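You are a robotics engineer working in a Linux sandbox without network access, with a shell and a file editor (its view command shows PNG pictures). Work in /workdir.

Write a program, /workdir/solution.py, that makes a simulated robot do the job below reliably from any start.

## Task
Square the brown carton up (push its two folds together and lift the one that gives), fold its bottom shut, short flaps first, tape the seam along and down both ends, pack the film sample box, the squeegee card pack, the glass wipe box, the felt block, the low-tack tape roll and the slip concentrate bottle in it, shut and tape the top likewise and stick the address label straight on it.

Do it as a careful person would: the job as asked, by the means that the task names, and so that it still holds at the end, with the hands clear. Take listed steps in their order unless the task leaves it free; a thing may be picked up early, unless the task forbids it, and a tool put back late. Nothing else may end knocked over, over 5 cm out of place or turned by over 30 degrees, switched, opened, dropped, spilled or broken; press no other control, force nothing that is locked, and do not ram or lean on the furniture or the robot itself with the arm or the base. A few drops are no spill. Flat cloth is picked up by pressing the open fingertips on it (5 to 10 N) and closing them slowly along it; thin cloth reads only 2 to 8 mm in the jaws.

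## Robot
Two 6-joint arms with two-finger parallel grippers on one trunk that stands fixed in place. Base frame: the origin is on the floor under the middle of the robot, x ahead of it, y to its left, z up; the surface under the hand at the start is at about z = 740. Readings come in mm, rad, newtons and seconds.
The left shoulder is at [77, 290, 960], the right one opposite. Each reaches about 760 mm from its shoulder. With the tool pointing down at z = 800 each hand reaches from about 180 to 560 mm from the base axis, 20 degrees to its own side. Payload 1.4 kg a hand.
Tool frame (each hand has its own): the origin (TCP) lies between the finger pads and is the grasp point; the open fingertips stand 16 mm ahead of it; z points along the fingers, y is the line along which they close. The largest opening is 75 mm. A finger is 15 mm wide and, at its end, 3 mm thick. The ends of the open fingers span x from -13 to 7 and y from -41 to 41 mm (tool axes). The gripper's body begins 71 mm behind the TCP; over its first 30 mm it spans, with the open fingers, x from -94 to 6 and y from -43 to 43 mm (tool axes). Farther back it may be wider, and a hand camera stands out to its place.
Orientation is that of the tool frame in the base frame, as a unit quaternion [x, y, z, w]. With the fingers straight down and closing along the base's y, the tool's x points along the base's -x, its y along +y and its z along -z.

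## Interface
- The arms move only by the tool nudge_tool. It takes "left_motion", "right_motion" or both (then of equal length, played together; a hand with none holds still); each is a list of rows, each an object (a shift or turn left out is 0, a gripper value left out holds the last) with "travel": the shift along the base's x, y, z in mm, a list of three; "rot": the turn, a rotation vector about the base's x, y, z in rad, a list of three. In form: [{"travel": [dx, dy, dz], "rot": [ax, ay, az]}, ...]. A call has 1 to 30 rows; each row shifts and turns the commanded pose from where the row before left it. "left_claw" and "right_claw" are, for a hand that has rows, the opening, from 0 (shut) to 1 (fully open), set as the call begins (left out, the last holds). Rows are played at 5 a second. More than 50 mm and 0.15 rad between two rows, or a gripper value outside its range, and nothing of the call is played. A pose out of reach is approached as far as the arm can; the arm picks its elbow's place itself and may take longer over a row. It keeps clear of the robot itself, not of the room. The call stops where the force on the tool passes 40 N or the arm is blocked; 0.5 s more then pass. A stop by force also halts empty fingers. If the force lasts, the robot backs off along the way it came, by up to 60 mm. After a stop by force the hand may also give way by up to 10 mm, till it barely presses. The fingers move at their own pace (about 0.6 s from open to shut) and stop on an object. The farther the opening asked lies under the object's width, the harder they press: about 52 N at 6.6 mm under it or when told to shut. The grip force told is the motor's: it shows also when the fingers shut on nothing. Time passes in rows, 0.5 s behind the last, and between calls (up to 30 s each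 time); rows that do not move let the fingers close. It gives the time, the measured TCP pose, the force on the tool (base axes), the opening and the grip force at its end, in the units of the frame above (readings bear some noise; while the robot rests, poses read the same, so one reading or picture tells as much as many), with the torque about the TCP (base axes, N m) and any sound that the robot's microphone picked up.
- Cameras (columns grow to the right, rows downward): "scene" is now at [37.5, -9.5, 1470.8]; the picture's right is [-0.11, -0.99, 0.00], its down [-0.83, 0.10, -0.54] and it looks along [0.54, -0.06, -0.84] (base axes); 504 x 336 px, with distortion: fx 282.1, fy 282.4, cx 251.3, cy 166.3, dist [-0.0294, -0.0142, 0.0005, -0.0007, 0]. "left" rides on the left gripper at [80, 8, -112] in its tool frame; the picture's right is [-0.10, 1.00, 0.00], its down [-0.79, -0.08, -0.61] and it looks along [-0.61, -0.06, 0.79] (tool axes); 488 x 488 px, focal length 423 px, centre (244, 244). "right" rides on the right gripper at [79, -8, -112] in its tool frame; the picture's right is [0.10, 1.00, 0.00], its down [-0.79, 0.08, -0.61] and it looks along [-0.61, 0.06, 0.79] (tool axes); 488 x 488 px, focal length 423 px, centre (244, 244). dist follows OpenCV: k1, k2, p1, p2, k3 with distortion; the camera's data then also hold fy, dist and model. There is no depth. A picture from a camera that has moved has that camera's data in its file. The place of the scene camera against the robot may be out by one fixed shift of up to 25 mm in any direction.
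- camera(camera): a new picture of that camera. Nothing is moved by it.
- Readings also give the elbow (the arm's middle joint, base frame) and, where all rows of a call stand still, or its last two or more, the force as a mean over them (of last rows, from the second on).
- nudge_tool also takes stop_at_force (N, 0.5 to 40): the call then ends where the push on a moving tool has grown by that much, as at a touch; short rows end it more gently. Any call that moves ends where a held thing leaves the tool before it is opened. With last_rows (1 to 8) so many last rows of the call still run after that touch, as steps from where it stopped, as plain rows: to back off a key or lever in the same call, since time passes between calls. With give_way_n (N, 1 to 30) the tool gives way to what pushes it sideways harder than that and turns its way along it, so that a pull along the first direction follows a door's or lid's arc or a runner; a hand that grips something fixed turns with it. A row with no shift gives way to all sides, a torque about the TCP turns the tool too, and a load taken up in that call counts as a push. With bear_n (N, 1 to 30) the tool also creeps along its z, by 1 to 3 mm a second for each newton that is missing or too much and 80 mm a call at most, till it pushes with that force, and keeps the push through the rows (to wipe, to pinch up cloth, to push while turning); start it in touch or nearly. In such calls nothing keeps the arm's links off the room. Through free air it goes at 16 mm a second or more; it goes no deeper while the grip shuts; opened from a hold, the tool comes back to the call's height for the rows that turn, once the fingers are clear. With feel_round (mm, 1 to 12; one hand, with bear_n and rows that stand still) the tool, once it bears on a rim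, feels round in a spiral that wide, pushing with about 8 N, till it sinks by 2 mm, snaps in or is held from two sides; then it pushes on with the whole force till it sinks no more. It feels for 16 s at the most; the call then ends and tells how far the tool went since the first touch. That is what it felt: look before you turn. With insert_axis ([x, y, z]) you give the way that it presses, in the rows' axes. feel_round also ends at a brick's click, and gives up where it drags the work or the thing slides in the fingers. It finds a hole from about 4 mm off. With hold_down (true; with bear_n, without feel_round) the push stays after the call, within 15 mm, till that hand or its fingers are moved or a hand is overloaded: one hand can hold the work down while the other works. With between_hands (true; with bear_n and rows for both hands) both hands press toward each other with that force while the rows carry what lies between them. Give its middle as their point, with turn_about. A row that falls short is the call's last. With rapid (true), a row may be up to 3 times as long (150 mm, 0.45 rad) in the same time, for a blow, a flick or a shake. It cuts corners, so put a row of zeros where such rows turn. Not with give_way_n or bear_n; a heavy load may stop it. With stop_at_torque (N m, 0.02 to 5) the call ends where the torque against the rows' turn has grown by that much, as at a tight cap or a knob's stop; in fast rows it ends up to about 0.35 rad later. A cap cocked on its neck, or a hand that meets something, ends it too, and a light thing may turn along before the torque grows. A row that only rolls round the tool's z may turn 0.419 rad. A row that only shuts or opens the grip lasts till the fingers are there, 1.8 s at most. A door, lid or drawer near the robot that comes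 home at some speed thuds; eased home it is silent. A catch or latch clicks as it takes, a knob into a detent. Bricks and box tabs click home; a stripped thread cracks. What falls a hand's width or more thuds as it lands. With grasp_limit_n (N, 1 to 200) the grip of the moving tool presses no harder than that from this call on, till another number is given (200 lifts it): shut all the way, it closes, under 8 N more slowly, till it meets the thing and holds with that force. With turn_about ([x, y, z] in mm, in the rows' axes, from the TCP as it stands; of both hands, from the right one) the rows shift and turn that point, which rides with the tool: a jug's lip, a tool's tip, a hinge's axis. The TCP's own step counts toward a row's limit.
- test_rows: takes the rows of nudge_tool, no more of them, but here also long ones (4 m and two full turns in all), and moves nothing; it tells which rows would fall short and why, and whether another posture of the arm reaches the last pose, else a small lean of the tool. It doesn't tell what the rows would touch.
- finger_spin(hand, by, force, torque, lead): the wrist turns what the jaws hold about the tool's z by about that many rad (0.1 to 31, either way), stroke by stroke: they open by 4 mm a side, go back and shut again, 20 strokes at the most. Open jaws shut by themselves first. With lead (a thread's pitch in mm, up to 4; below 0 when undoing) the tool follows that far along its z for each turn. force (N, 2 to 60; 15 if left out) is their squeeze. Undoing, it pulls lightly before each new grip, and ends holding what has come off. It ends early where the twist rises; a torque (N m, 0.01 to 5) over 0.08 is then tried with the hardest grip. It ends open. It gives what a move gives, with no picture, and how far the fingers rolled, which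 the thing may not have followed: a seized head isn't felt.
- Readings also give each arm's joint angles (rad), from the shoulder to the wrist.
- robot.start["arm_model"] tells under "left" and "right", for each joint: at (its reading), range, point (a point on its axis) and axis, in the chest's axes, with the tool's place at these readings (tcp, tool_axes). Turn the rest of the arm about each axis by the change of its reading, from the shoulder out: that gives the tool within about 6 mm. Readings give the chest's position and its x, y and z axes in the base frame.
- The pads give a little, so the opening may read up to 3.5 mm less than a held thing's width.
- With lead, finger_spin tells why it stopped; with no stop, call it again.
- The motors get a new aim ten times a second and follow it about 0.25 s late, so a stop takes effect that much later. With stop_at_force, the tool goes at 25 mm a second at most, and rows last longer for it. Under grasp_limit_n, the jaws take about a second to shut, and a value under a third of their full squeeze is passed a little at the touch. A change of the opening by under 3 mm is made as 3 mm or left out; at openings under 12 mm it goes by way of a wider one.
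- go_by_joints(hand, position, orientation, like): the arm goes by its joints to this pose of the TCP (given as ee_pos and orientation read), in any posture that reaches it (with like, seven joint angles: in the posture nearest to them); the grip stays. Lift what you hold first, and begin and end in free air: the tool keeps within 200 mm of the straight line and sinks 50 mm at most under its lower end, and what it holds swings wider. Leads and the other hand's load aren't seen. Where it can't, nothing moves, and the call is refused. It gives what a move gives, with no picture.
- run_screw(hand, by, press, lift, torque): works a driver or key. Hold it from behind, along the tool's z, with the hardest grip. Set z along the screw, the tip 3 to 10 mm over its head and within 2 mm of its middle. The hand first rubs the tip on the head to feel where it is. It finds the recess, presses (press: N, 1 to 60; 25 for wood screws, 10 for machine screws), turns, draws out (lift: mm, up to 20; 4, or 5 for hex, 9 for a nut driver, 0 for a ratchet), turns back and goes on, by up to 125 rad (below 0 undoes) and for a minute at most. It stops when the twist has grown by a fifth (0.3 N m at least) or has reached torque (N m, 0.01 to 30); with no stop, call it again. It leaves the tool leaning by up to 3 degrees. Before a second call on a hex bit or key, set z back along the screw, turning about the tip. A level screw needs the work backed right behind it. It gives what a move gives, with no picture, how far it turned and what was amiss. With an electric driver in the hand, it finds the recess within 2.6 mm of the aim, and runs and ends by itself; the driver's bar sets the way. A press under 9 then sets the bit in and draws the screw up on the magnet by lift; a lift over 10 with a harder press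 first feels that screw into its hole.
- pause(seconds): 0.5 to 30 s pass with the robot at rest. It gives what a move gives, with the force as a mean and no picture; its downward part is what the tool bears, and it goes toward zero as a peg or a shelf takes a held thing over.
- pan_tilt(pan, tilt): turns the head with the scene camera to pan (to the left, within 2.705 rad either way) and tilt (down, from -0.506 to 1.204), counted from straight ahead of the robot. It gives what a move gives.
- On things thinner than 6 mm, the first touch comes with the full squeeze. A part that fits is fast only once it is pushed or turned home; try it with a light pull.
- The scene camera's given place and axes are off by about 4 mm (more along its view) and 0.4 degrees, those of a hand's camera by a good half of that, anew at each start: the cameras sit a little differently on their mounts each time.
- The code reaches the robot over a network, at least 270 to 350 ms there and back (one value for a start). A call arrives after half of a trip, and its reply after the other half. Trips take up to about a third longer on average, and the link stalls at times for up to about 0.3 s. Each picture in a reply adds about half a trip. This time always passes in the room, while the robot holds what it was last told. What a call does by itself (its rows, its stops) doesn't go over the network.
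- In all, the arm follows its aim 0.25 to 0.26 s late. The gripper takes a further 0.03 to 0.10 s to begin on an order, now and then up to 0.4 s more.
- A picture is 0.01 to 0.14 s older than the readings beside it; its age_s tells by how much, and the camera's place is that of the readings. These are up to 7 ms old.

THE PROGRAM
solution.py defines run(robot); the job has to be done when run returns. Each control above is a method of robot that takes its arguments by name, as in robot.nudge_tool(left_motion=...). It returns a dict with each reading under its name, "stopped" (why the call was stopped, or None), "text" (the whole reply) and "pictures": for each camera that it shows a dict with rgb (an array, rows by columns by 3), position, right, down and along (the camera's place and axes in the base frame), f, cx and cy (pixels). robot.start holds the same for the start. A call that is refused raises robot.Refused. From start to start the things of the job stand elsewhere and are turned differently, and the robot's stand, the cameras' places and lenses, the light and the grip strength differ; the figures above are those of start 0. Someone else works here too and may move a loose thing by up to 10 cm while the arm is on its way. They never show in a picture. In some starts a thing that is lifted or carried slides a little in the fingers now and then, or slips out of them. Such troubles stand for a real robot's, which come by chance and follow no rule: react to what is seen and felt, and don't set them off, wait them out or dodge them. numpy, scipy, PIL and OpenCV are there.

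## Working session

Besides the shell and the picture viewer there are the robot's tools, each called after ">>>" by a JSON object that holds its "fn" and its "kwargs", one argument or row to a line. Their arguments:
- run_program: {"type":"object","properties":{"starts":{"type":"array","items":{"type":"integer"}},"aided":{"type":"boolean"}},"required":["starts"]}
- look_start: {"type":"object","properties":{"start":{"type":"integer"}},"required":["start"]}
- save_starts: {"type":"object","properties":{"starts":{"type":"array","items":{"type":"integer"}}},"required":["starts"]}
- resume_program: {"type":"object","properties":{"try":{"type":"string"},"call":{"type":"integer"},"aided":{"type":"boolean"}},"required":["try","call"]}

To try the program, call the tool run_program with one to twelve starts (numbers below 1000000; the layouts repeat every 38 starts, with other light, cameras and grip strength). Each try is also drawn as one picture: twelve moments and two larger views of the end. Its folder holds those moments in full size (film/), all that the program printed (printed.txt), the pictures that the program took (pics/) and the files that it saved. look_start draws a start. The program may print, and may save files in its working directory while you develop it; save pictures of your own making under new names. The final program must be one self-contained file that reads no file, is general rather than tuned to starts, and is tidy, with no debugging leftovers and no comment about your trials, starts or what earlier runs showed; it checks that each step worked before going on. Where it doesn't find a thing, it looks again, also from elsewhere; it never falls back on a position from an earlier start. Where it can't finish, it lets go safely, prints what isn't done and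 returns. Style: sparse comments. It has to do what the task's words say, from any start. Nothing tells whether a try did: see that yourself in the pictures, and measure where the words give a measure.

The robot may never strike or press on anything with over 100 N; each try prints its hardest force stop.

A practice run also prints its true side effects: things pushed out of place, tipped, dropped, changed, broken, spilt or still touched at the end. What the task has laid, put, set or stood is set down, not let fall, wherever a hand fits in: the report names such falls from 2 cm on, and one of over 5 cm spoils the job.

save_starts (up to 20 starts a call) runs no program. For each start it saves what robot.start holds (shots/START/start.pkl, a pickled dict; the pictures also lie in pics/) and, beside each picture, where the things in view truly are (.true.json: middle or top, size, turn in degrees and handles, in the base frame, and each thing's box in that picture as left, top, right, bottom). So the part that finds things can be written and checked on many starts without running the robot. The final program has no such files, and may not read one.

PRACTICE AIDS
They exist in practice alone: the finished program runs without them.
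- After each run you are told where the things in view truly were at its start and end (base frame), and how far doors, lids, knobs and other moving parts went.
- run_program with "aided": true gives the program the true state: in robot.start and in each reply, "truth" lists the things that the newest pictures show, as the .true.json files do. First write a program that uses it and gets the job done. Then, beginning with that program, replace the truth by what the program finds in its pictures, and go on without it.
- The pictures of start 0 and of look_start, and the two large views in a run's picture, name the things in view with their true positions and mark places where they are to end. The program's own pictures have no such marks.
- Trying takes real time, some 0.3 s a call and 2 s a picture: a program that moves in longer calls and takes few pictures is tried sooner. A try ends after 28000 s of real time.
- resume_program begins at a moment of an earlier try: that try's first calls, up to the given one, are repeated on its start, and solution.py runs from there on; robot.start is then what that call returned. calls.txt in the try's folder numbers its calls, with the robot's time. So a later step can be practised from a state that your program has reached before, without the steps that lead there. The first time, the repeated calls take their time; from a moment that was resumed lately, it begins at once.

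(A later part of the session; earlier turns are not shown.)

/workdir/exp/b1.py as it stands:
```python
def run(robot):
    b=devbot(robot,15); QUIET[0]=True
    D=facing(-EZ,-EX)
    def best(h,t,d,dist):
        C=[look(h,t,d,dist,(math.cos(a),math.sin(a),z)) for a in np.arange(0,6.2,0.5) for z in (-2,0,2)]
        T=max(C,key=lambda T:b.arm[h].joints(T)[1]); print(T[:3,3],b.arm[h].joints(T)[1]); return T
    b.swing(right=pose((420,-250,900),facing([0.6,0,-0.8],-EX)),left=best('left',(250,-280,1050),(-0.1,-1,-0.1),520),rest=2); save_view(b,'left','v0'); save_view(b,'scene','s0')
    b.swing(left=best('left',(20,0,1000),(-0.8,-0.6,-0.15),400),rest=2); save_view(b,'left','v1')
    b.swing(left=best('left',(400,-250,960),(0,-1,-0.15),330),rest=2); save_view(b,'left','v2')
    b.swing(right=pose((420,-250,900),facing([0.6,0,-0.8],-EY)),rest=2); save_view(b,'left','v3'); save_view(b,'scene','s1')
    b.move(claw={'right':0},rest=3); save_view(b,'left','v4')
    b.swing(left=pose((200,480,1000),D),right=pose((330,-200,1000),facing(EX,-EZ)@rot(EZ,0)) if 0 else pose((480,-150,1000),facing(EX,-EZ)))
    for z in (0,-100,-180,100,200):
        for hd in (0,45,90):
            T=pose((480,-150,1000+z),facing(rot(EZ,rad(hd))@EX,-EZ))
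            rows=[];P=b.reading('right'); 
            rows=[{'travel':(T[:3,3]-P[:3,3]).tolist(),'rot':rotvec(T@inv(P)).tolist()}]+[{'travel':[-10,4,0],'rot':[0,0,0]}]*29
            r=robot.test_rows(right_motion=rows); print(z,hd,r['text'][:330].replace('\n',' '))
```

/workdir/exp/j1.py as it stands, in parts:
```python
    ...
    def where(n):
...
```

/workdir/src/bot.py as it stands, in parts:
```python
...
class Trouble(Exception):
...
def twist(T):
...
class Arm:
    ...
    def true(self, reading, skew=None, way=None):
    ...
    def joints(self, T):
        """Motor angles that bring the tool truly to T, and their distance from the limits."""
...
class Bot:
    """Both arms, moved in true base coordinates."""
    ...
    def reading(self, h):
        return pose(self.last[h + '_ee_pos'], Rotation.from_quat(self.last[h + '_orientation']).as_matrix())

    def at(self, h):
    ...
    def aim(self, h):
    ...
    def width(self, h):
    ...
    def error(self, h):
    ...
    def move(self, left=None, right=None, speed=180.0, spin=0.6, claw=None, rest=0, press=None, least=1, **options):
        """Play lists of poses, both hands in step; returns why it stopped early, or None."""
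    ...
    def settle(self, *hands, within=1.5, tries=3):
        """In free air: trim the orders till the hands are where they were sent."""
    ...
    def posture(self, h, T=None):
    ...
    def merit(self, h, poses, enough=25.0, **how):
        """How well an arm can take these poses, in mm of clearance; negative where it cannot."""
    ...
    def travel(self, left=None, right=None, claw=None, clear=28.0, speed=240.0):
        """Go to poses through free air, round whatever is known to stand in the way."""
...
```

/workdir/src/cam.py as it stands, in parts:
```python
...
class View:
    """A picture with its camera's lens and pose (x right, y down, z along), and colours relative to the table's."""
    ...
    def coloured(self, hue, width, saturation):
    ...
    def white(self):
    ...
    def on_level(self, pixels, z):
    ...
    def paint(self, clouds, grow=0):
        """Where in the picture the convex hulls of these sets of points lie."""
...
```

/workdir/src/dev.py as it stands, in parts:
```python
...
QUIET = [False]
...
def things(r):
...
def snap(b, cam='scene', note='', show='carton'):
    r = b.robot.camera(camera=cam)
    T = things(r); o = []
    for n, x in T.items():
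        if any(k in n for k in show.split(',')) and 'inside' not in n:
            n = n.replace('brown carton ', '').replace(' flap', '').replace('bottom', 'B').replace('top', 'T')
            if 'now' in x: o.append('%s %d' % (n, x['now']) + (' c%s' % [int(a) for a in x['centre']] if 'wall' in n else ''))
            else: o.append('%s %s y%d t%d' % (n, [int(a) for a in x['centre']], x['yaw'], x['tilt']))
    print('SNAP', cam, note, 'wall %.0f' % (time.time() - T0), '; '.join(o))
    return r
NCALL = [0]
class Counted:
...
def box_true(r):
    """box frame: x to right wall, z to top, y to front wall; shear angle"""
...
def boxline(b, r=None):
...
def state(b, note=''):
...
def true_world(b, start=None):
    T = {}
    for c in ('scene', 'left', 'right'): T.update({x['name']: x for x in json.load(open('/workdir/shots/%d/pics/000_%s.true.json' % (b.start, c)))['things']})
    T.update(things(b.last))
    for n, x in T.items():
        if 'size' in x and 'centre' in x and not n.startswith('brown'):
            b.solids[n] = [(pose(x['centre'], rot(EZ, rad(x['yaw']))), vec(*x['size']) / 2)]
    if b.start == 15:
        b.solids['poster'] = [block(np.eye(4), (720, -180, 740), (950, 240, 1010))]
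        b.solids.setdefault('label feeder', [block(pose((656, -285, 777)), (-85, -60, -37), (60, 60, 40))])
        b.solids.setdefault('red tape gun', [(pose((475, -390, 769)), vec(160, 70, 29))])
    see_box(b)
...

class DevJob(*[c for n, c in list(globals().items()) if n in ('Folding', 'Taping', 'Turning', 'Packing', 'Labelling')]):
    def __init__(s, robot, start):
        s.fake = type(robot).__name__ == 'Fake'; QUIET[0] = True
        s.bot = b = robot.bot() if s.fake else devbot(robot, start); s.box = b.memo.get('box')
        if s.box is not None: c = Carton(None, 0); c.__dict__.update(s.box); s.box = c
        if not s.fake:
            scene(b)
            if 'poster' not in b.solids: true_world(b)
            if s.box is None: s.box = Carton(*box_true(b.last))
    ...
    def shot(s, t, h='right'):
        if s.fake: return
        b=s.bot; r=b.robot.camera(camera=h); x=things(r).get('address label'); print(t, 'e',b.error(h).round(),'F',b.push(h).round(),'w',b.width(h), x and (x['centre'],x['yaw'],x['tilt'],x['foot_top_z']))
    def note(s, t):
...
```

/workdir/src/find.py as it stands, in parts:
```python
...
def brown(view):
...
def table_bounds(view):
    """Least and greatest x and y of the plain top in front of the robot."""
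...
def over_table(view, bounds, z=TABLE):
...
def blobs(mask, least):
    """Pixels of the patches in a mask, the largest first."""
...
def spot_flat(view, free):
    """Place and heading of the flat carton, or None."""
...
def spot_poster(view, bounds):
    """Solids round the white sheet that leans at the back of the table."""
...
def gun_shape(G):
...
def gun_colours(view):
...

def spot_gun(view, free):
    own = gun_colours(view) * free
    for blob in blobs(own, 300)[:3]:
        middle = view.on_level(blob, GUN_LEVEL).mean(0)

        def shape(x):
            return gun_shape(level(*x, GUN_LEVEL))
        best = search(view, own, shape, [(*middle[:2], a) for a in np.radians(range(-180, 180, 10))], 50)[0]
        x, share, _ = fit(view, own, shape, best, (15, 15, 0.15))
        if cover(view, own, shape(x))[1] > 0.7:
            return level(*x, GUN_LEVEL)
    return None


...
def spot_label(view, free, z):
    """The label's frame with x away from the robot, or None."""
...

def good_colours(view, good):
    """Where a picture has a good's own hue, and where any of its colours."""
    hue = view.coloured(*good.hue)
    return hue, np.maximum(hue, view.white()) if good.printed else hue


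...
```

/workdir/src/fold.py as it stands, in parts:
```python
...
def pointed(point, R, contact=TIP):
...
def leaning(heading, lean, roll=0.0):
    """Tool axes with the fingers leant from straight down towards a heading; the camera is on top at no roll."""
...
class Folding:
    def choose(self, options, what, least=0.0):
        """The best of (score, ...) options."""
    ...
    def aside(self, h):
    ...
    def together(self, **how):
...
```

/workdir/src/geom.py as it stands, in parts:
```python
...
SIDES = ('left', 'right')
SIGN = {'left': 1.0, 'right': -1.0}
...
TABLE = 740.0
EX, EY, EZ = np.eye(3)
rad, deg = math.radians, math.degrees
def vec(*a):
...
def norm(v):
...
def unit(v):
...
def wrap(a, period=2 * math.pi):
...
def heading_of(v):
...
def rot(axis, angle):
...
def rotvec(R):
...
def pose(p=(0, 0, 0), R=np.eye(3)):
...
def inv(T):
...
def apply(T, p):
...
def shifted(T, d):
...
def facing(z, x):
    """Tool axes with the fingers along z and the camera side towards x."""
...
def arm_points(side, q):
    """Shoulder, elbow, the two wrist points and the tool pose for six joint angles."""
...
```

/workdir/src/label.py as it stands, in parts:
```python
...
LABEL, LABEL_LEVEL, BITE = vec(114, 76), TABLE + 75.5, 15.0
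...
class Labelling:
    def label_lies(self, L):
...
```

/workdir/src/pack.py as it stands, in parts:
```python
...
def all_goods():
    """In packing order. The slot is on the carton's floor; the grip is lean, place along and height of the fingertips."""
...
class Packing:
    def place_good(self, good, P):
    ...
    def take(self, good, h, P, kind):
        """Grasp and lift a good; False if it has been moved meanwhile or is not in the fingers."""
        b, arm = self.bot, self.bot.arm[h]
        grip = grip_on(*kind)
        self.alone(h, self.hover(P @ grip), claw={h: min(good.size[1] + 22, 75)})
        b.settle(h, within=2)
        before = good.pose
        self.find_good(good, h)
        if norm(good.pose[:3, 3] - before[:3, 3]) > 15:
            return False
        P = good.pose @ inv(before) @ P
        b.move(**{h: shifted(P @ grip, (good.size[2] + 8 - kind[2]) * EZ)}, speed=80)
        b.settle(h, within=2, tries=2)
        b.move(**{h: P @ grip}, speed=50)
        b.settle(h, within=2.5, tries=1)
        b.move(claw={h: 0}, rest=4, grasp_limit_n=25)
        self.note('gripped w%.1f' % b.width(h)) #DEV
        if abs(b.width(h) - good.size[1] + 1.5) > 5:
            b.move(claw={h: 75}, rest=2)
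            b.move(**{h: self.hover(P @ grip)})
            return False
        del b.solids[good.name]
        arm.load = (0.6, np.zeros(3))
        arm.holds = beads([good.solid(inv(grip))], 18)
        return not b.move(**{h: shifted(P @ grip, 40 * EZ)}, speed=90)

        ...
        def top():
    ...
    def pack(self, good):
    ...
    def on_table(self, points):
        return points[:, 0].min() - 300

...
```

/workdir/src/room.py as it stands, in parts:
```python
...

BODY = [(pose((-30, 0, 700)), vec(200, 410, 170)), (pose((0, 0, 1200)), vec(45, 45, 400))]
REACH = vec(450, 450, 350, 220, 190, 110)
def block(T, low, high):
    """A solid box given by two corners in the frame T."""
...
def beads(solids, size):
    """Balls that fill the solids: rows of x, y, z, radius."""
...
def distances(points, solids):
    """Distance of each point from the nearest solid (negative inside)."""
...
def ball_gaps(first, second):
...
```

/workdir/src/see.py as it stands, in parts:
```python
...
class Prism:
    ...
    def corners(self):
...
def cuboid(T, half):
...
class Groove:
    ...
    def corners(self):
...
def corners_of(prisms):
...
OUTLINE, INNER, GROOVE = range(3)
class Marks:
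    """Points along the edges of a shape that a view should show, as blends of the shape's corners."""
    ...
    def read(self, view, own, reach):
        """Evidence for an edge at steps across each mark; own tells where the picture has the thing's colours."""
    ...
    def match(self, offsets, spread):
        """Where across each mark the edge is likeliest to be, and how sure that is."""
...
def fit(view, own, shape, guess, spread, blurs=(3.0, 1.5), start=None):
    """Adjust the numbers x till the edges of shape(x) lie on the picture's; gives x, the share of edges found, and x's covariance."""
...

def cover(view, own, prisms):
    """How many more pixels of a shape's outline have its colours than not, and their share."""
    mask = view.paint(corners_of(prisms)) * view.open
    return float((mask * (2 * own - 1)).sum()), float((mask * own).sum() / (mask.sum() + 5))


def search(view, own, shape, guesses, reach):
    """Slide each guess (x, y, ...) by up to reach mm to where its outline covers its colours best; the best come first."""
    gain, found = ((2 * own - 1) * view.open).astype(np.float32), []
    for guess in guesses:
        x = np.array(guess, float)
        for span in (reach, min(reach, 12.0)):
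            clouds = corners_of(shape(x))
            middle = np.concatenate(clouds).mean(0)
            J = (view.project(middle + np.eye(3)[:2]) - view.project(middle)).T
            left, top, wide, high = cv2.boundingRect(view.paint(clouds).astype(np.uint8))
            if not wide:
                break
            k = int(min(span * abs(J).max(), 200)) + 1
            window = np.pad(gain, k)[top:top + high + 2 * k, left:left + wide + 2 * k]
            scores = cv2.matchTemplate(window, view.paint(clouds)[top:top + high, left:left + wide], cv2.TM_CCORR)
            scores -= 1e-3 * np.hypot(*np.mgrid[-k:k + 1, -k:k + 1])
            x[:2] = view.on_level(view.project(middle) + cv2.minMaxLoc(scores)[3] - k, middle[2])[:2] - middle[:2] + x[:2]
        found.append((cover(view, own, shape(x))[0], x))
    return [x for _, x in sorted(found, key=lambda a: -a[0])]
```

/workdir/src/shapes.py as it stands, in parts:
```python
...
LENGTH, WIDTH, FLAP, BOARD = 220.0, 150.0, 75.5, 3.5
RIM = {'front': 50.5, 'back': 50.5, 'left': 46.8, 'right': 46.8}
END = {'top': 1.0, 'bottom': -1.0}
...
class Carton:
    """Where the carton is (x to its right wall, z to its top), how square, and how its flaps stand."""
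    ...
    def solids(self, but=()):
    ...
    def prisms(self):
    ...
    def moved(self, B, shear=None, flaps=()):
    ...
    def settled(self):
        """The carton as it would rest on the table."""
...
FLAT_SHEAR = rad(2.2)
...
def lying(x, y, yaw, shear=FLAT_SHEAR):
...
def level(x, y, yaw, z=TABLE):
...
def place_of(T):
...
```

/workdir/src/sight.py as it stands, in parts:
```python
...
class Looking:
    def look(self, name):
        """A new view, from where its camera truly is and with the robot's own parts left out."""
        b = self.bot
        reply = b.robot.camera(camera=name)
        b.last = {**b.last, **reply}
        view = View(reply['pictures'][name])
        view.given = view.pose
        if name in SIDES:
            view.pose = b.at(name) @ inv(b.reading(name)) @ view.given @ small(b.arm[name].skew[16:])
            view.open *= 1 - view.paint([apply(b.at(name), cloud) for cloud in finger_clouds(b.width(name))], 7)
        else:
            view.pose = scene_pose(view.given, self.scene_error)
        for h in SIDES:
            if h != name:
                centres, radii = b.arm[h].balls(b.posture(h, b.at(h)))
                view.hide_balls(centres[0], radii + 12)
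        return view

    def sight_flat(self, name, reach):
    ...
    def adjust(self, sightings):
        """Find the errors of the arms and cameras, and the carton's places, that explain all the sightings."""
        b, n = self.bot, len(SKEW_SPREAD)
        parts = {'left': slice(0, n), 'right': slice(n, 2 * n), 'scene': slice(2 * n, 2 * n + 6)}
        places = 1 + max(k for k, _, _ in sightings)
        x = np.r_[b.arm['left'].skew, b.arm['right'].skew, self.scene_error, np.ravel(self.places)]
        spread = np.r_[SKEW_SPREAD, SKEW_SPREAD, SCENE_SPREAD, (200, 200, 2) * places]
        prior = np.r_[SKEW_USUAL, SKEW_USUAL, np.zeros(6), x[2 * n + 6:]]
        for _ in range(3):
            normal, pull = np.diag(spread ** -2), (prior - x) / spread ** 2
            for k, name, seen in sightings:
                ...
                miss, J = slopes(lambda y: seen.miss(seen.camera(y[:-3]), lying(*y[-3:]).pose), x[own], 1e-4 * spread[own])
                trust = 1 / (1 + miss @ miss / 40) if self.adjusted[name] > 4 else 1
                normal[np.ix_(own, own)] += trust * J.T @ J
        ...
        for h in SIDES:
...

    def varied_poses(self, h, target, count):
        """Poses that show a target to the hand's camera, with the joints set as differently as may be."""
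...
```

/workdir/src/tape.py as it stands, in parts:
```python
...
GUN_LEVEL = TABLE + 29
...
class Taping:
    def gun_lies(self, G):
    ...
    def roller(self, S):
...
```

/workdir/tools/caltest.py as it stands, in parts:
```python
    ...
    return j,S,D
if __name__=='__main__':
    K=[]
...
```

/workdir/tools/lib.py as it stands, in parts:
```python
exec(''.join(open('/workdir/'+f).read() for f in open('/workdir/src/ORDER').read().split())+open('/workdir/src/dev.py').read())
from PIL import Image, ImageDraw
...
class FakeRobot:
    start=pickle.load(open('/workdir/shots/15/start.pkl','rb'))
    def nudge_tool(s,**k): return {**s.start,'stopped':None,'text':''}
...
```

```bash
cd /workdir && python3 - <<'E'
s=open('src/room.py').read()
s=s.replace("(pose((0, 0, 1200)), vec(45, 45, 400))]","(pose((0, 0, 1200)), vec(45, 45, 400))] + [(pose((70, y, 940)), vec(58, 58, 80)) for y in (300, -300)]")
open('src/room.py','w').write(s)

s=open('src/see.py').read()
s=s.replace('''def cover(view''','''def support(view, own, parts):
    """How many more of a shape's edges the picture shows than not."""
    marks = Marks(view, parts, 3.0)
    marks.read(view, own, 3)
    _, sure, clear = marks.match(np.zeros(len(marks.kind)), 1.3)
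    return float(((sure - np.where(marks.kind == OUTLINE, 0.45, 0.25)) * clear).sum())


def cover(view''')
s=s.replace("def search(view, own, shape, guesses, reach):\n","def search(view, own, shape, guesses, reach):\n")
open('src/see.py','w').write(s)

s=open('src/find.py').read()
s=s.replace('''def spot_gun(view, free):
    own = gun_colours(view) * free
    for blob in blobs(own, 300)[:3]:''','''def spot_gun(view, free):
    own = gun_colours(view)
    for blob in blobs(own * free, 300)[:3]:''')
a=s.index('def good_colours')
s=s[:a]+'''def zoom(view, point):
    """Pixels to the millimetre at a point."""
    return view.focal[0] / norm(view.pose[:3, 3] - point)


def good_colours(view, good, point):
    hue = view.coloured(*good.hue)
    own = np.maximum(hue, view.white()) if good.printed else hue
    return cv2.morphologyEx(own.astype(np.float32), cv2.MORPH_CLOSE, np.ones((int(3 + 4 * zoom(view, point)),) * 2))


def spot_good(view, good, free):
    """The pose on the table in which a good fits the picture, or None."""
    found = []
    for blob in blobs(view.coloured(*good.hue) * free, 12)[:3]:
        middle = view.on_level(blob, TABLE + good.size[2] / 2).mean(0)
        own, blur = good_colours(view, good, middle), max(1.2, 1.5 * zoom(view, middle))

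        def shape(x):
            return good.shape(level(*x))
        for start in search(view, own, shape, [(*middle[:2], a) for a in np.radians([0] if good.is_round else range(0, 180, 12))], 30)[:2]:
            x, share, _ = fit(view, own, shape, start, (10, 10, 1e-3 if good.is_round else 0.2), (1.8 * blur, blur))
            found.append((share + cover(view, own, shape(x))[1], level(*x)))
    score, P = max(found, key=lambda f: f[0], default=(0, None))
    view.score = score #DEV
    return P if score > 1.35 else None
'''
open('src/find.py','w').write(s)

s=open('src/sight.py').read()
a=s.index('    def varied_poses')
head,tail=s[:a],s[a:]
head=head.replace("self.adjusted[name] > 4","sum(other == name for _, other, _ in sightings) > 4")
head=head.replace("        return view\n","        self.saw(name, view) #DEV\n        return view\n")
tail+='''
    def find_flat(self):
        view = self.look('scene')
        place = spot_flat(view, over_table(view, self.bounds))
        if place is None:
            raise Trouble('the flat carton is not to be seen')
        self.box = lying(*place)
        self.bot.solids['carton'] = self.box.solids()

    def calibrate(self):
        """Learn how the arms and cameras differ from their readings by viewing the flat carton from many postures."""
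        b = self.bot
        self.places = [place_of(self.box.pose)]
        sightings = [(0, 'scene', self.sight_flat('scene', 10))]
        for h in SIDES * 3:
            if sum(name == h for _, name, _ in sightings) >= 7:
                continue
            kept = len(sightings)
            for T in self.varied_poses(h, self.box.pose[:3, 3], 10):
                with contextlib.suppress(Trouble):
                    b.travel(**{h: T})
                    seen = self.sight_flat(h, 70)
                    if seen.good:
                        sightings.append((len(self.places) - 1, h, seen))
                        if len(sightings) - kept in (1, 3):
                            self.adjust(sightings)
            b.travel(**{h: self.aside(h)})
            self.find_flat()
            first = next(seen for k, name, seen in sightings if name == 'scene' and k == len(self.places) - 1)
            again = self.sight_flat('scene', 10)
            if abs(twist(inv(first.relative) @ again.relative)[[0, 2, 4]] * (1, 1, 150)).max() > 2.0:
                del sightings[kept:]
                self.places.append(place_of(self.box.pose))
                sightings.append((len(self.places) - 1, 'scene', again))
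            self.adjust(sightings)
        if min(sum(name == h for _, name, _ in sightings) for h in SIDES) < 5:
            raise Trouble('the hand cameras do not see the carton')
        self.adjust(sightings)
        self.calibrated(sightings) #DEV

    def survey(self, flaps=(), reach=20.0):
        """Find the carton anew near where it should be; flaps names those whose angles are in doubt. False if it isn't there."""
        box, view = self.box, self.look('scene')
        view.open *= 1 - view.paint(corners_of(gun_shape(self.gun)) * ('gun' in self.bot.solids), 2)
        own = brown(view)
        R = box.pose[:3, :3]
        k = int(np.argmax(abs(R[2])))
        tilt = np.cross(R[:, k] * np.sign(R[2, k]), EZ)
        R = Rotation.from_rotvec(tilt).as_matrix() @ R
        upper = [(wall, end) for wall in RIM for end in END if END[end] * R[2, 2] > 0.5 and (wall, end) not in self.taped]

        def model(x):
            return box.moved(pose((x[0], x[1], 0), rot(EZ, x[2]) @ R), x[3], zip(upper, x[4:])).settled()

        def shape(x):
            return model(x).prisms()
        guess = np.r_[box.pose[:2, 3], 0, box.shear, [box.flaps[key] for key in upper]]
        spread = np.r_[reach, reach, 0.005 * reach, 1e-3 if self.taped else 0.06, [0.1] * len(upper)]
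        starts = [guess + d for turn in (0, -0.1, 0.1, -0.2, 0.2, -0.35, 0.35)[:3 if reach < 40 else 7]
                  for shear in ((0,) if reach < 40 or self.taped else (0, -0.2, 0.2)) for d in [np.r_[0, 0, turn, shear, [0] * len(upper)]]]
        fits = [fit(view, own, shape, guess, spread, (3.0, 1.5), start) for start in [guess] + search(view, own, shape, starts, 1.5 * reach)[:2]]
        x = max((f[0] for f in fits), key=lambda x: support(view, own, shape(x)))
        for key in flaps:
            i = 4 + upper.index(key)
            tries = [np.r_[x[:i], angle, x[i + 1:]] for angle in np.radians(range(0, 100, 6))]
            x = max(tries, key=lambda y: support(view, own, shape(y)) - 3 * abs(y[i] - guess[i]))
        x, share, _ = fit(view, own, shape, np.r_[guess[:3], x[3:]], spread, (2.0, 1.2), x)
        found = share > 0.55 and cover(view, own, shape(x))[1] > 0.8
        self.surveyed(view, model(x), share, cover(view, own, shape(x))[1]) #DEV
        if found:
            self.box.__dict__.update(model(x).__dict__)
        self.bot.solids['carton'] = self.box.solids()
        return found

    def confirm(self, h, shape, colours, x, spread):
        """Refine a thing's place with a hand's camera; None if it isn't there."""
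        view = self.look(h)
        middle = np.concatenate(corners_of(shape(x))).mean(0)
        own, blur = colours(view), max(1.0, zoom(view, middle))
        x, share, _ = fit(view, own, shape, x, spread, (5 * blur, 2.5 * blur, blur))
        self.confirmed(view, shape(x), share, cover(view, own, shape(x))[1]) #DEV
        return x if share > 0.55 and cover(view, own, shape(x))[1] > 0.7 else None

    def take_stock(self):
        """With the arms out of the way, find everything that lies on the table."""
        b = self.bot
        self.retire()
        view = self.look('scene')
        if self.box.shear < 2 * FLAT_SHEAR:
            self.find_flat()
        else:
            self.survey(reach=70)
        self.bounds = table_bounds(view) if self.box.shear < 2 * FLAT_SHEAR else self.bounds
        b.solids['poster'] = spot_poster(view, self.bounds) or b.solids['poster']
        view.open *= 1 - view.paint(corners_of(self.box.prisms() + [cuboid(*solid) for solid in b.solids['poster']]), 1)
        if 'address label' not in self.done:
            L = spot_label(view, over_table(view, self.bounds, LABEL_LEVEL), LABEL_LEVEL)
            if L is not None:
                self.label_lies(L)
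        if not b.arm['right'].load[0]:
            G = spot_gun(view, over_table(view, self.bounds, GUN_LEVEL))
            if G is not None:
                self.gun_lies(G)
                view.open *= 1 - view.paint([cuboid(*solid).corners() for solid in b.solids['gun']], 1)
        for good in self.goods:
            if good.name not in self.done:
                P = spot_good(view, good, over_table(view, self.bounds, TABLE + good.size[2] / 2))
                self.stocked(good, P, view) #DEV
                if P is not None:
                    self.place_good(good, P)
'''
open('src/sight.py','w').write(head+tail)
s=open('src/geom.py').read()
open('src/geom.py','w').write('import contextlib\n'+s)
E
cat > src/square.py <<'E'


# ---------------------------------------------------------------- squaring

def in_plane(lean, pitch):
    """Tool axes in the flat carton's frame: fingers leant towards its right fold, and pitched towards its top."""
    return rot(EX, rad(pitch)) @ facing((math.sin(rad(lean)), 0, -math.cos(rad(lean))), -EY)


def right_corner(angle):
    return vec(LENGTH / 2 + WIDTH * math.cos(rad(angle)), 0, BOARD + WIDTH * math.sin(rad(angle)))


def diagonal(angle):
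    return unit(vec(-LENGTH / 2, 0, BOARD) - right_corner(angle))


def prop(pitch, lean, along=0.0):
    return pointed((-LENGTH / 2 - 2, along, 0), in_plane(lean, pitch))


def raiser(pitch, angle, along=0.0):
    R = in_plane(np.interp(angle, (20, 35, 50, 65), (-8, 2, 8, 14)), pitch)
    return pointed(right_corner(angle) + (np.interp(angle, (2, 25), (3, 7)), along, 0) + R[:, 2] * np.interp(angle, (2, 14, 25), (9.2, 10, 12)), R)


def fork(pitch, angle, along=0.0):
    half = rad(angle) / 2
    inward = vec(-math.cos(half), 0, -math.sin(half))
    depth = (15 - BOARD / math.cos(half) * math.cos(half) ** 2) / math.tan(half) - BOARD * math.sin(half)
    return pointed(right_corner(angle) + (0, along, 0) + depth * inward, in_plane(-np.clip(90 - angle / 2, 28, 58), pitch))


class Squaring:
    def ground(self, B):
        """Frame on the table under the middle of the front wall, x to the right fold."""
        x = unit(B[:3, 0] * (1, 1, 0))
        middle = B[:3, 3] - x * WIDTH / 2 * math.cos(self.box.shear)
        return pose((middle[0], middle[1], TABLE), np.column_stack([x, np.cross(EZ, x), EZ]))

    def squaring_merit(self, F, skip=()):
        """How well the hands can square the carton on the frame F, and with what pitch each."""
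        b, how = self.bot, dict(skip=['arm', 'table', 'carton', *skip], opening=0)
        left = max((b.merit('left', [F @ prop(p, 25), F @ prop(p, 40), shifted(F @ prop(p, 25), 50 * EZ)], **how) - 0.4 * abs(p - 8), p) for p in (8, 0, 16, 24))
        right = max((b.merit('right', [F @ raiser(p, a) for a in (2, 35, 65)] + [F @ fork(p, a) for a in (45, 90, 140)], **how) - 0.4 * abs(p - 8), p)
                    for p in (8, 16, 24, 32))
        return min(left[0], right[0]), left[1], right[1]

    def flat_spot(self, skip=()):
        """The place nearest to the flat carton's at which it can be squared well."""
        here = place_of(self.box.pose)
        others = [s for name, group in self.bot.solids.items() if name not in ('carton', *skip) for s in group]
        places = [here] + [vec(x, y, rad(a)) for x in range(350, 471, 20) for y in range(-130, 51, 20) for a in (-90, -100, -80, -110, -70)]

        def effort(x):
            return norm(x[:2] - here[:2]) + 150 * abs(wrap(x[2] - here[2]))
        best = (-1e3, here)
        for x in sorted(places, key=effort):
            toll = 0.03 * effort(x) + 6 * (effort(x) > 0)
            points = beads(lying(*x).solids(), 40)[:, :3]
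            room = min(distances(points, others).min() - 15, self.on_table(points) + 10, 25) if effort(x) else 25
            if room - toll > best[0]:
                best = max(best, (min(room, self.squaring_merit(self.ground(lying(*x).pose), skip)[0]) - toll, x), key=lambda o: o[0])
        print('   flat spot', best[0], here, best[1]) #DEV
        return best[1]

    def slide_flat(self, goal):
        """Slide and turn the flat carton with a fingertip of each hand on it."""
        b, here = self.bot, place_of(self.box.pose)
        change = np.r_[goal[:2] - here[:2], wrap(goal[2] - here[2])]
        change *= min(1, rad(50) / (abs(change[2]) + 1e-6))
        path = [level(*(here + t * change), TABLE + 11) for t in np.linspace(0, 1, 7)]

        def options(h):
            for spot, lean, veer in itertools.product([(x, y, 0) for x in (-130, -70, 0, 70, 130) for y in (-85, 0, 85)], (20, 35, 50), (0, 20)):
                points = [apply(P, spot) for P in path]
                poses = [pointed(p, leaning(heading_of(p - (60, SIGN[h] * 300, 0)) + SIGN[h] * rad(-veer), rad(lean), math.pi)) for p in points]
                yield b.merit(h, poses[::3] + [shifted(poses[0], 40 * EZ)], 15, skip=['arm', 'table', 'carton'], opening=0) - 0.05 * lean, vec(*spot), poses

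        def pairs():
            lefts, rights = ([o for o in options(h) if o[0] > -5] for h in SIDES)
            balls = [[b.arm[h].balls(np.array([b.posture(h, T) for T in o[2][::3]]), 0) for o in group] for h, group in zip(SIDES, (lefts, rights))]
            for (left, one), (right, two) in itertools.product(zip(lefts, balls[0]), zip(rights, balls[1])):
                if norm(left[1] - right[1]) > 135:
                    yield min(left[0], right[0], ball_gaps(one, two).min() - 35) - 0.02 * norm(left[1] + right[1]), left[2], right[2]
        poses = dict(zip(SIDES, self.choose(pairs(), 'slide the carton', -10)))
        self.together(**{h: shifted(poses[h][0], 40 * EZ) for h in SIDES}, claw={'left': 0, 'right': 0})
        if self.stirred():
            return
        b.move(**{h: poses[h][0] for h in SIDES}, speed=50)
        b.move(press={h: -7 * EZ for h in SIDES}, least=3)
        b.move(**{h: poses[h][1:] for h in SIDES}, speed=50, rest=1)
        self.note('slid') #DEV
        b.move(press={h: np.zeros(3) for h in SIDES}, least=2)
        b.move(**{h: shifted(poses[h][-1], 40 * EZ) for h in SIDES}, speed=90)
        self.retire()
        self.find_flat()

    def open_flat(self):
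        """Push the two folds together and lift the right one, which gives."""
        b, box = self.bot, self.box
        F = self.ground(box.pose)
        _, low, high = self.squaring_merit(F)
        x = F[:3, 0]
        left, right = F @ prop(low, 25), F @ raiser(high, 2.2)
        self.together(left=shifted(left, 45 * EZ - 13 * x), right=shifted(right, 45 * EZ + 12 * x), claw={'left': 0, 'right': 0})
        if self.stirred():
            return
        b.move(left=shifted(left, 18 * EZ - 13 * x), right=shifted(right, 18 * EZ + 12 * x), speed=80)
        b.settle(*SIDES)
        b.move(left=shifted(left, -13 * x), right=shifted(right, 12 * x), speed=40)
        b.move(left=left, right=right, speed=40)
        b.move(press={'left': 26 * x - 2 * EZ, 'right': -26 * x + 0.5 * EZ}, least=12)
        self.note('pressed') #DEV
        for angle in (3, 4.5, 6, 8, 11, 14):
            b.move(right=F @ raiser(high, angle), speed=10)
            self.note('lift') #DEV
        for angle, force in ((25, 12), (35, 8), (50, 6), (65, 6)):
            push = force * F[:3, :3] @ diagonal(angle)
            b.move(right=F @ raiser(high, angle), press={'right': push, 'left': -(push @ x) * x - 2 * EZ}, speed=40)
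            self.note('arc') #DEV
        b.move(right=[F @ raiser(high, a) for a in (52, 40)], press={h: np.zeros(3) for h in SIDES}, speed=60)
        b.move(left=shifted(left, 50 * EZ - 25 * x), right=shifted(F @ raiser(high, 40), 45 * EZ + 35 * x), speed=80)
        for shear in (38, 2.2, 20, 55):
            self.box = lying(*apply(F, (WIDTH / 2 * math.cos(rad(shear)), 0, 0))[:2], heading_of(x), rad(shear))
            if self.survey(reach=40):
                return
        raise Trouble('lost sight of the carton')

    def set_square(self, most):
        """Bend the walls past square, so far that they spring back to it."""
        b, box = self.bot, self.box
        F, start = self.ground(box.pose), deg(box.shear)
        _, low, high = self.squaring_merit(F)
        x = F[:3, 0]
        left, right = F @ prop(low, 40), F @ fork(high, start)
        self.together(left=shifted(left, 30 * EZ - 20 * x), right=right @ pose((0, 0, -55)), claw={'left': 0, 'right': 30})
        if self.stirred():
            return
        b.move(left=shifted(left, 12 * EZ - 10 * x), right=right @ pose((0, 0, -25)), speed=60)
        b.settle(*SIDES)
        b.move(left=[shifted(left, -10 * x), left], right=[right @ pose((0, 0, -10)), right], speed=30)
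        for angles in np.linspace(start, 100, 7)[1:].reshape(2, 3):
            push = 5 * F[:3, :3] @ diagonal(angles[-1])
            b.move(right=[F @ fork(high, a) for a in angles], press={'right': push - 7 * EZ * (angles[-1] > 99), 'left': -(push @ x) * x - 2 * EZ}, speed=45)
            self.note('fork') #DEV
        b.move(left=shifted(left, 12 * EZ - 35 * x), right=F @ fork(high, 104), press={'left': np.zeros(3), 'right': -10 * EZ - 1.5 * x}, speed=45)
        b.move(left=shifted(left, 70 * EZ - 130 * x), speed=120)
        self.note('alone') #DEV
        b.move(right=[F @ fork(high, a) for a in np.linspace(110, most, 5)], press={'right': -5.5 * EZ}, speed=45, rest=5)
        self.note('most') #DEV
        b.move(right=[F @ fork(high, a) for a in np.linspace(most, 92, 6)[1:]], press={'right': -2 * EZ}, speed=50)
        b.move(right=[F @ fork(high, 86) @ pose((0, 0, z)) for z in (-5, -50)], press={'right': np.zeros(3)}, speed=50)
        self.box = lying(*apply(F, (0, 0, 0))[:2], heading_of(x), rad(86))
        self.survey(reach=45)
E
echo "src/geom.py src/cam.py src/see.py src/room.py src/bot.py src/shapes.py src/fold.py src/square.py src/tape.py src/turn.py src/pack.py src/label.py src/find.py src/sight.py src/job.py" > src/ORDER
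cat > src/job.py <<'E'


# ---------------------------------------------------------------- the job

class Job(Looking, Squaring, Folding, Taping, Turning, Packing, Labelling):
    def __init__(self, robot):
        self.bot = Bot(robot)
        self.scene_error = np.zeros(6)
        self.goods = all_goods()
        self.box = self.gun = self.label = self.bounds = None
        self.taped, self.done = set(), []

    def retire(self):
        b = self.bot
        away = {h: self.aside(h) for h in SIDES if norm(b.aim(h)[:3, 3] - self.aside(h)[:3, 3]) > 40}
        if away:
            self.together(**away)

    def stirred(self):
        """Look whether the carton still is where it was."""
        before = self.box.pose
        if self.survey():
            return abs(twist(inv(before) @ self.box.pose) * (1, 1, 1, 150, 150, 150)).max() > 6
        self.take_stock()
        return True

    def begin(self):
        b = self.bot
        b.solids['unknown'] = [block(np.eye(4), (200, -800, 700), (900, 800, 815))]
        b.solids['poster'] = [block(np.eye(4), (600, -450, TABLE), (950, 450, 1010))]
        b.last = b.robot.pan_tilt(pan=0.0, tilt=1.0)
        b.travel(left=self.aside('left'), right=self.aside('right'), claw={'left': 75, 'right': 75})
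        view = self.look('scene')
        self.bounds = table_bounds(view)
        b.solids['poster'] = spot_poster(view, self.bounds) or b.solids['poster']
        self.find_flat()
        self.calibrate()
        del b.solids['unknown']
        self.take_stock()

    def square_up(self):
        for _ in range(10):
            shear, here = deg(self.box.shear), place_of(self.box.pose)
            if shear > 79:
                return
            if shear > 15:
                self.set_square(140)
                continue
            goal = self.flat_spot()
            if norm(goal[:2] - here[:2]) + 150 * abs(wrap(goal[2] - here[2])) > 20:
                self.slide_flat(goal)
            else:
                self.open_flat()
        raise Trouble('the carton does not stay square')
E
python3 - <<'E'
s=open('/workdir/src/dev.py').read()
a=s.index('class DevJob')
s=s[:a]+'''class DevJob(Job):
    def __init__(s, robot):
        s.fake = type(robot).__name__ == 'Fake'; QUIET[0] = True
        robot = robot if s.fake else Counted(robot)
        Job.__init__(s, robot); s.gauge = np.eye(4); s.shots = 0; s.T = {}
        S = robot.start
        if s.fake: return robot.setup(s)
        if S['time_s'] > 0:
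            import glob, os
            c = []
            for f in glob.glob('/workdir/runs/*/ck_*.pkl'):
                t, x, y = map(float, os.path.basename(f)[:-4].split('_')[1:4])
                if -0.5 < S['time_s'] - t < 3 and abs(x - S['left_joint angles'][0]) < 0.01 and abs(y - S['right_ee_pos'][0]) < 1.5: c.append((abs(S['time_s'] - t) // 2, -os.path.getmtime(f), f))
            print('resume', min(c)[2]); s.restore(min(c)[2])
    def restore(s, f):
        d = pickle.load(open(f, 'rb')); b = s.bot
        for h in SIDES: b.arm[h].__dict__.update(d['arm'][h])
        b.solids = d['solids']; s.__dict__.update(d['job']); s.box = Carton(None, 0); s.box.__dict__.update(d['box'])
        for g, e in zip(s.goods, d['goods']): g.pose = e['pose']; g.__dict__.update({k: v for k, v in e.items() if k not in g.__dict__})
    def ck(s, t=''):
        if s.fake: return
        b = s.bot; L = b.last
        d = dict(arm={h: a.__dict__ for h, a in b.arm.items()}, solids=b.solids, box=s.box.__dict__, goods=[g.__dict__ for g in s.goods], job={k: v for k, v in s.__dict__.items() if k not in ('bot', 'box', 'goods', 'fake', 'shots')})
        pickle.dump(d, open('ck_%.1f_%.3f_%.1f_%s.pkl' % (L['time_s'], L['left_joint angles'][0], L['right_ee_pos'][0], t.replace(' ', '-')), 'wb'))
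        print('CK', t, '%.0fs' % L['time_s'], 'call +%d' % NCALL[0], 'cpu %.0f' % time.process_time())
    def saw(s, name, v):
        if s.fake: return
        s.shots += 1; s.T.update(things(s.bot.last))
        pickle.dump(dict(rgb=v.rgb.astype(np.uint8), open=np.packbits(v.open > 0), pose=v.pose, focal=v.focal, centre=v.centre, dist=v.dist, truth=things(s.bot.last), gauge=s.gauge, name=name,
                         box=s.box and dict(s.box.__dict__), taped=s.taped, at={h: s.bot.at(h) for h in SIDES}, w={h: s.bot.width(h) for h in SIDES}, gun=s.gun), open('v%03d.pkl' % s.shots, 'wb'))
    def calibrated(s, S):
        c = s.T.get('brown carton'); print('cal', [round(e.left) for _, _, e in S], s.scene_error[:3], len(s.places))
        if c:
            t = level(*c['centre'][:2], rad(c['yaw'])) @ pose((75, 0, 0)); m = place_of(s.box.pose)
            s.gauge = pose(np.r_[m[:2] - t[:2, 3], 0]); print('gauge', s.gauge[:2, 3], deg(wrap(m[2] - rad(c['yaw']))))
    def truebox(s):
        B, th = box_true(s.bot.last)
        return (None, th) if B is None else (s.gauge @ B, th)
    def surveyed(s, v, box, share, cov):
        B, th = s.truebox(); o = 'survey v%d %.0fs %.2f %.2f at %d,%d,%d y%d sh%d' % (s.shots, s.bot.last['time_s'], share, cov, *box.pose[:3, 3], deg(heading_of(box.pose[:3, 0])), deg(box.shear))
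        T = things(s.bot.last); fl = {k: deg(a) for k, a in box.flaps.items()}
        if B is not None: o += ' | err %s r%s sh%.0f' % ((box.pose[:3, 3] - B[:3, 3]).round().astype(int), np.degrees(rotvec(box.pose @ inv(B))).round().astype(int), deg(box.shear - th))
        for k, a in fl.items():
            x = T.get('brown carton %s %s flap' % k)
            if k not in s.taped and (abs(a) > 4 or x and abs(x['now']) > 4): o += ' %s%s%d/%s' % (k[0][0].upper(), k[1][0], a, '%d' % x['now'] if x else '?')
        print(o)
    def confirmed(s, v, parts, share, cov): print('   confirm v%d %.2f %.2f' % (s.shots, share, cov), np.concatenate(corners_of(parts)).mean(0).round())
    def stocked(s, g, P, v):
        x = s.T.get(g.name)
        print('   stock v%d' % s.shots, g.name[:5], '%.2f' % v.score, 'MISSING' if P is None else P[:2, 3].round().astype(int), '' if P is None or not x else 'err %s %.0f' % ((P[:2, 3] - apply(s.gauge, x['centre'])[:2]).round(), 0 if g.is_round else deg(wrap(heading_of(P[:3, 0]) - rad(x['yaw']), math.pi))))
    def rep(s, S, t):
        if not s.fake: print('  roll', t, s.roller(S).round(0), 'F', (s.bot.push('right') @ S[:3, :3]).round(0), boxline(s.bot)[:22])
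    def tipnote(s): s.note('tips')
    def shot(s, t, h='right'):
        if s.fake: return
        b = s.bot; s.look(h); x = things(b.last).get('address label'); print(t, 'v%d' % s.shots, 'e', b.error(h).round(), 'F', b.push(h).round(), 'w', b.width(h), x and (x['centre'], x['yaw'], x['tilt'], x['foot_top_z']))
    def note(s, t):
        if not s.fake: state(s.bot, '   ' + t)
'''
open('/workdir/src/dev.py','w').write(s)
E
cat > tools/dry.py <<'E'
"""dry.py LAYOUT|CKFILE : run solution.py against a kinematic fake with perfect sight"""
import sys,glob,os
exec(open('/workdir/solution.py').read())
def layout(s):
    T={}
    for c in ('left','right','scene'): T.update({x['name']:x for x in json.load(open('/workdir/shots/%d/pics/000_%s.true.json'%(s,c)))['things']})
    return T
class Fake:
    fake=True; Refused=RuntimeError
    def __init__(s,arg): s.start=pickle.load(open('/workdir/shots/15/start.pkl','rb')); s.t=0; s.n=0; s.arg=arg; s.claw={}; s.w=0; s.firm=False
    def setup(s,j):
        s.b=b=j.bot
        def survey(*a,**k): j.box.__dict__.update(j.box.settled().__dict__); b.solids['carton']=j.box.solids(); return True
        def confirm(h,shape,colours,x,spread): return np.array(x,float)
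        j.survey=survey; j.confirm=confirm; j.take_stock=j.retire; j.find_flat=survey; j.begin=j.retire
        if not s.arg.isdigit(): j.restore(s.arg); b.last=s.reply(0); return
        T=layout(int(s.arg)); W=pickle.load(open('/workdir/v/fixed.pkl','rb'))[int(s.arg)]
        c=T['brown carton']; j.box=lying(*place_of(level(*c['centre'][:2],rad(c['yaw']))@pose((75,0,0)))); survey()
        j.bounds=W['bounds']; b.solids['poster']=W['poster']
        c=T['red tape gun']; j.gun_lies(level(*c['centre'][:2],rad(c['yaw']),GUN_LEVEL))
        c=T['address label']; j.label_lies(level(*c['centre'][:2],rad(c['yaw']+90),LABEL_LEVEL))
        for g in j.goods: c=T[g.name]; j.place_good(g,level(*c['centre'][:2],rad(c['yaw'])))
    def reply(s,dt):
        s.t+=dt; s.n+=1; r={**s.start,'time_s':s.t,'stopped':None,'text':''}
        for h,a in s.b.arm.items():
            T=arm_points(h,a.joints(a.aim)[0])[4]; r[h+'_ee_pos']=T[:3,3]; r[h+'_orientation']=Rotation.from_matrix(T[:3,:3]).as_quat(); r[h+'_width']=max(s.claw.get(h,a.opening),s.w if s.firm else 0)
        return r
    def nudge_tool(s,**k):
        s.claw.update({h:75*k[h+'_claw'] for h in SIDES if h+'_claw' in k}); s.firm=k.get('grasp_limit_n',25 if s.firm else 200)<200
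        return s.reply(0.9+0.2*len(k.get('left_motion') or k['right_motion']))
    def pause(s,seconds): return s.reply(seconds)
    def pan_tilt(s,**k): return s.reply(1)
if __name__=='__main__':
  for a in sys.argv[1:]:
    F=Fake(a); t=time.time(); print('==',a)
    try: run(F)
    except Trouble as e: print('TROUBLE',e)
    print('dry: %d calls, %.0f s sim, %.1f s cpu'%(F.n,F.t,time.time()-t))
E
python3 - <<'E'
s=open('/workdir/src/pack.py').read()
s=s.replace("        return points[:, 0].min() - 300","        return min((points[:, :2] - np.maximum(self.bounds[0], (200, -900))).min(), (self.bounds[1] - points[:, :2]).min()) - 10")
open('/workdir/src/pack.py','w').write(s)
E
cat > exp/p1.py <<'E'
def run(robot):
    j=DevJob(robot); b=j.bot
    j.begin(); j.ck('begun')
    print(j.bounds.ravel())
    for g in j.goods: b.solids.pop(g.name,None) if j.fake else 0
    j.square_up(); j.ck('square')
E
cat > /tmp/a.py <<'E'
exec(open('/workdir/tools/lib.py').read())
W={}
for s in range(38):
    S=pickle.load(open(f'/workdir/shots/{s}/start.pkl','rb'))
    class R:
        start=S
        def camera(s,camera): return S
    j=Job(R()); j.saw=lambda *a:0; v=j.look('scene'); bd=table_bounds(v)
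    import io,contextlib
    with contextlib.redirect_stdout(io.StringIO()): P=spot_poster(v,bd)
    W[s]=dict(bounds=bd,poster=P); print(s,bd.T.ravel().astype(int),(P[0][0]@pose(-P[0][1]*(1,0,1)))[:2,3].round() if P else None,P[0][1].round() if P else '',end=' | ' if s%2==0 else '\n')
pickle.dump(W,open('/workdir/v/fixed.pkl','wb'))
E
tools/mk.sh exp/p1.py && python3 /tmp/a.py
```

```text
0 [ 278  754 -352  464] [737. -19.] [ 62. 122. 168.] | 1 [ 322  610 -436  596] [780. 119.] [ 62. 110. 169.]
2 [ 282 1014 -700  372] [739. 129.] [ 62.  65. 169.] | 3 [ 370 1082 -684  608] [726. 289.] [ 62.  66. 167.]
4 [ 266  990 -512  492] [723. -34.] [ 62. 170. 169.] | 5 [ 185  898 -484  504] [625.  44.] [ 62. 100. 169.]
6 [ 185  902 -364  576] [ 614. -152.] [ 62. 302. 170.] | 7 [ 185  662 -352  456] [ 653. -118.] [ 62.  58. 192.]
8 [ 185  662 -492  504] [630.  -2.] [ 62.  55. 158.] | 9 [ 282  686 -352  372] [764. 144.] [ 62.  58. 165.]
10 [ 230  742 -428  568] [727. 165.] [ 62.  20. 155.] | 11 [ 214  934 -468  512] [701.  -1.] [ 62. 214. 168.]
12 [ 185  866 -428  556] [602. 150.] [ 62.  37. 168.] | 13 [ 202  698 -432  608] [687.  83.] [ 62.  50. 171.]
14 [ 185  638 -488  500] [601. -20.] [ 62.  47. 178.] | 15 [ 250  718 -392  384] [704. 175.] [ 62.  65. 167.]
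16 [ 378 1100 -352  460] [827.  17.] [ 62. 116. 170.] | 17 [ 314 1042 -648  668] [783. 195.] [ 62. 118. 157.]
18 [ 238  958 -404  580] [698. 144.] [ 62.  67. 167.] | 19 [ 282 1022 -648  352] [726. 294.] [ 62.  64. 169.]
20 [ 210  678 -500  504] [663. -85.] [ 62. 107. 154.] | 21 [ 222  690 -492  516] [679. -69.] [ 62. 137. 150.]
22 [ 330 1042 -572  444] [781. -30.] [ 62. 117. 155.] | 23 [ 222  690 -352  672] [674. 217.] [ 62. 100. 155.]
24 [ 202  666 -404  596] [651. 187.] [ 62.  65. 167.] | 25 [ 334 1066 -352  680] [817.  81.] [ 62. 217. 169.]
26 [ 230  958 -656  652] [675. 225.] [ 62.  68. 169.] | 27 [ 270  754 -436  524] [740. -16.] [ 62.  62. 158.]
28 [ 206  938 -388  608] [712. 180.] [ 62.  68. 157.] | 29 [ 278 1010 -480  532] [701.  54.] [ 62.  96. 170.]
30 [ 322 1054 -352  532] [784.  50.] [ 62. 120. 169.] | 31 [ 398  642 -352  616] [631.  76.] [ 62.  75. 159.]
32 [ 222  862 -440  608] [705. 142.] [ 62. 106. 165.] | 33 [ 226  946 -700  600] None 
34 [ 274  990 -468  512] [753.  97.] [ 62.  65. 168.] | 35 [ 234  706 -476  544] [694.  21.] [ 62.  73. 160.]
36 [ 282 1026 -664  676] [749. 244.] [ 62.  69. 172.] | 37 [ 226  726 -440  516] [702.  28.] [ 62. 121. 168.]
```

```bash
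cd /workdir && cat > /tmp/a.py <<'E'
__name__='x'
import sys; exec(open('/workdir/tools/dry.py').read())
import io
for s in (0,4,5,6,7,8,9,10,11,12):
    D=pickle.load(open(f'/workdir/runs/055_start{s}/survey.pkl','rb')); v=View(D[2]['pic']); bd=table_bounds(v)
    with contextlib.redirect_stdout(io.StringIO()): P=spot_poster(v,bd)
    T=layout(s); print(s,bd.T.ravel().astype(int),(P[0][0]@pose(-P[0][1]*(1,0,1)))[:2,3].round(),P[0][1].round(),'%.0f'%deg(heading_of(P[0][0][:3,0])),T['brown carton']['centre'][:2],T['brown carton']['yaw'],T['address label']['centre'][:2])
print([(s,*[int(a) for a in layout(s)['brown carton']['centre'][:2]]) for s in range(38)])
E
python3 /tmp/a.py
```

```text
0 [ 282 1006 -700  464] [ 736. -113.] [ 62. 217. 168.] -0 [445.0, -115.0] -90.0 [630.0, -435.0]Traceback (most recent call last):
  File "/tmp/a.py", line 7, in <module>
    T=layout(s); print(s,bd.T.ravel().astype(int),(P[0][0]@pose(-P[0][1]*(1,0,1)))[:2,3].round(),P[0][1].round(),'%.0f'%deg(heading_of(P[0][0][:3,0])),T['brown carton']['centre'][:2],T['brown carton']['yaw'],T['address label']['centre'][:2])
                                                                                                                                                       ~^^^^^^^^^^^^^^^^
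KeyError: 'brown carton'
```

```bash
cd /workdir && python3 - <<'E'
s=open('tools/dry.py').read()
s=s.replace("    return T\nclass","""    if 'brown carton' not in T:
        i=T.get('brown carton inside')
        if i: a=rad(i['yaw']); c=vec(*i['top'][:2])+45*vec(-math.sin(a),math.cos(a))
        else:
            i=T['brown carton back wall']; a=heading_of(i['axis'])+math.pi/2; c=vec(*i['centre'][:2])-150*vec(math.cos(a),math.sin(a))
        T['brown carton']=dict(centre=[*c,742],yaw=deg(wrap(a)))
    return T\nclass""")
open('tools/dry.py','w').write(s)
E
sed -i "s/T\['brown carton'\]\['centre'\]\[:2\],/np.round(T['brown carton']['centre'][:2]),/; s/T\['address label'\]\['centre'\]\[:2\]/T.get('address label',{}).get('centre')/" /tmp/a.py; echo "print([(s,[k[:4] for k in ['address label','red tape gun']+[g.name for g in all_goods()] if k not in layout(s)]) for s in range(38) if any(k not in layout(s) for k in ['address label','red tape gun']+[g.name for g in all_goods()])])" >> /tmp/a.py; python3 /tmp/a.py
```

```text
0 [ 282 1006 -700  464] [ 736. -113.] [ 62. 217. 168.] -0 [ 445. -115.] -90.0 [630.0, -435.0, 815.0]
4 [ 266  990 -700  492] [724. -82.] [ 62. 218. 169.] 0 [ 488. -100.] -112.0 [630.0, -385.0, 815.0]
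5 [ 185  898 -700  504] [624. -73.] [ 62. 218. 169.] -0 [345. -65.] -90.0 [530.0, -385.0, 815.0]
6 [ 185  902 -388  580] [611. -64.] [ 62. 217. 168.] 3 [381. -24.] -109.0 [545.0, -377.0, 815.0]
7 [ 185  918 -352  456] [ 644. -123.] [ 62. 218. 169.] -0 [ 345. -115.] -90.0 [530.0, -435.0, 815.0]
8 [ 185  890 -700  504] [632. -75.] [ 62. 220. 170.] 3 [ 370. -112.] -72.0 [637.0, -379.0, 815.0]
9 [ 278 1002 -352  592] [762. 114.] [ 62. 217. 168.] -1 [389.  17.] -87.0 None
10 [ 230  954 -700  568] [723.  58.] [ 62. 217. 168.] -2 [433.   1.] -74.0 [560.0, -321.0, 815.0]
11 [ 214  934 -700  512] [701.  -2.] [ 62. 216. 168.] 3 [411. -43.] -84.0 [610.0, -419.0, 815.0]
12 [ 185  870 -700  560] [613. -27.] [ 62. 213. 166.] 3 [328. -28.] -77.0 None
[(0, 445, -115), (1, 495, 35), (2, 445, -15), (3, 493, -3), (4, 487, -99), (5, 345, -65), (6, 381, -24), (7, 345, -115), (8, 370, -112), (9, 389, 17), (10, 433, 1), (11, 411, -43), (12, 328, -28), (13, 395, -4), (14, 389, -88), (15, 445, 35), (16, 474, -123), (17, 482, 128), (18, 433, 12), (19, 423, 87), (20, 395, -65), (21, 499, -155), (22, 495, -115), (23, 395, 85), (24, 378, 29), (25, 504, 52), (26, 406, 73), (27, 478, -54), (28, 332, 47), (29, 404, -102), (30, 510, -124), (31, 383, -14), (32, 400, -12), (33, 409, 53), (34, 452, -58), (35, 412, -3), (36, 445, 85), (37, 437, -87)]
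[(0, ['red ']), (1, ['addr', 'red ']), (2, ['addr', 'red ']), (3, ['red ']), (4, ['red ']), (5, ['red ']), (6, ['red ']), (7, ['red ']), (8, ['red ']), (9, ['addr', 'red ']), (10, ['red ']), (11, ['red ']), (12, ['addr', 'red ']), (13, ['addr', 'red ']), (14, ['red ']), (15, ['addr', 'red ']), (16, ['addr', 'red ']), (17, ['red ']), (18, ['red ']), (19, ['addr', 'red ']), (20, ['red ']), (21, ['red ']), (22, ['red ']), (23, ['red ']), (24, ['addr', 'red ', 'low-']), (25, ['addr']), (26, ['addr', 'red ']), (27, ['addr', 'red ']), (28, ['addr', 'red ', 'slip']), (29, ['addr', 'red ']), (30, ['addr', 'red ']), (31, ['addr', 'red ']), (32, ['addr', 'glas']), (33, ['addr', 'red ']), (34, ['addr', 'red ']), (35, ['red ']), (36, ['addr', 'red ']), (37, ['addr', 'red '])]
```

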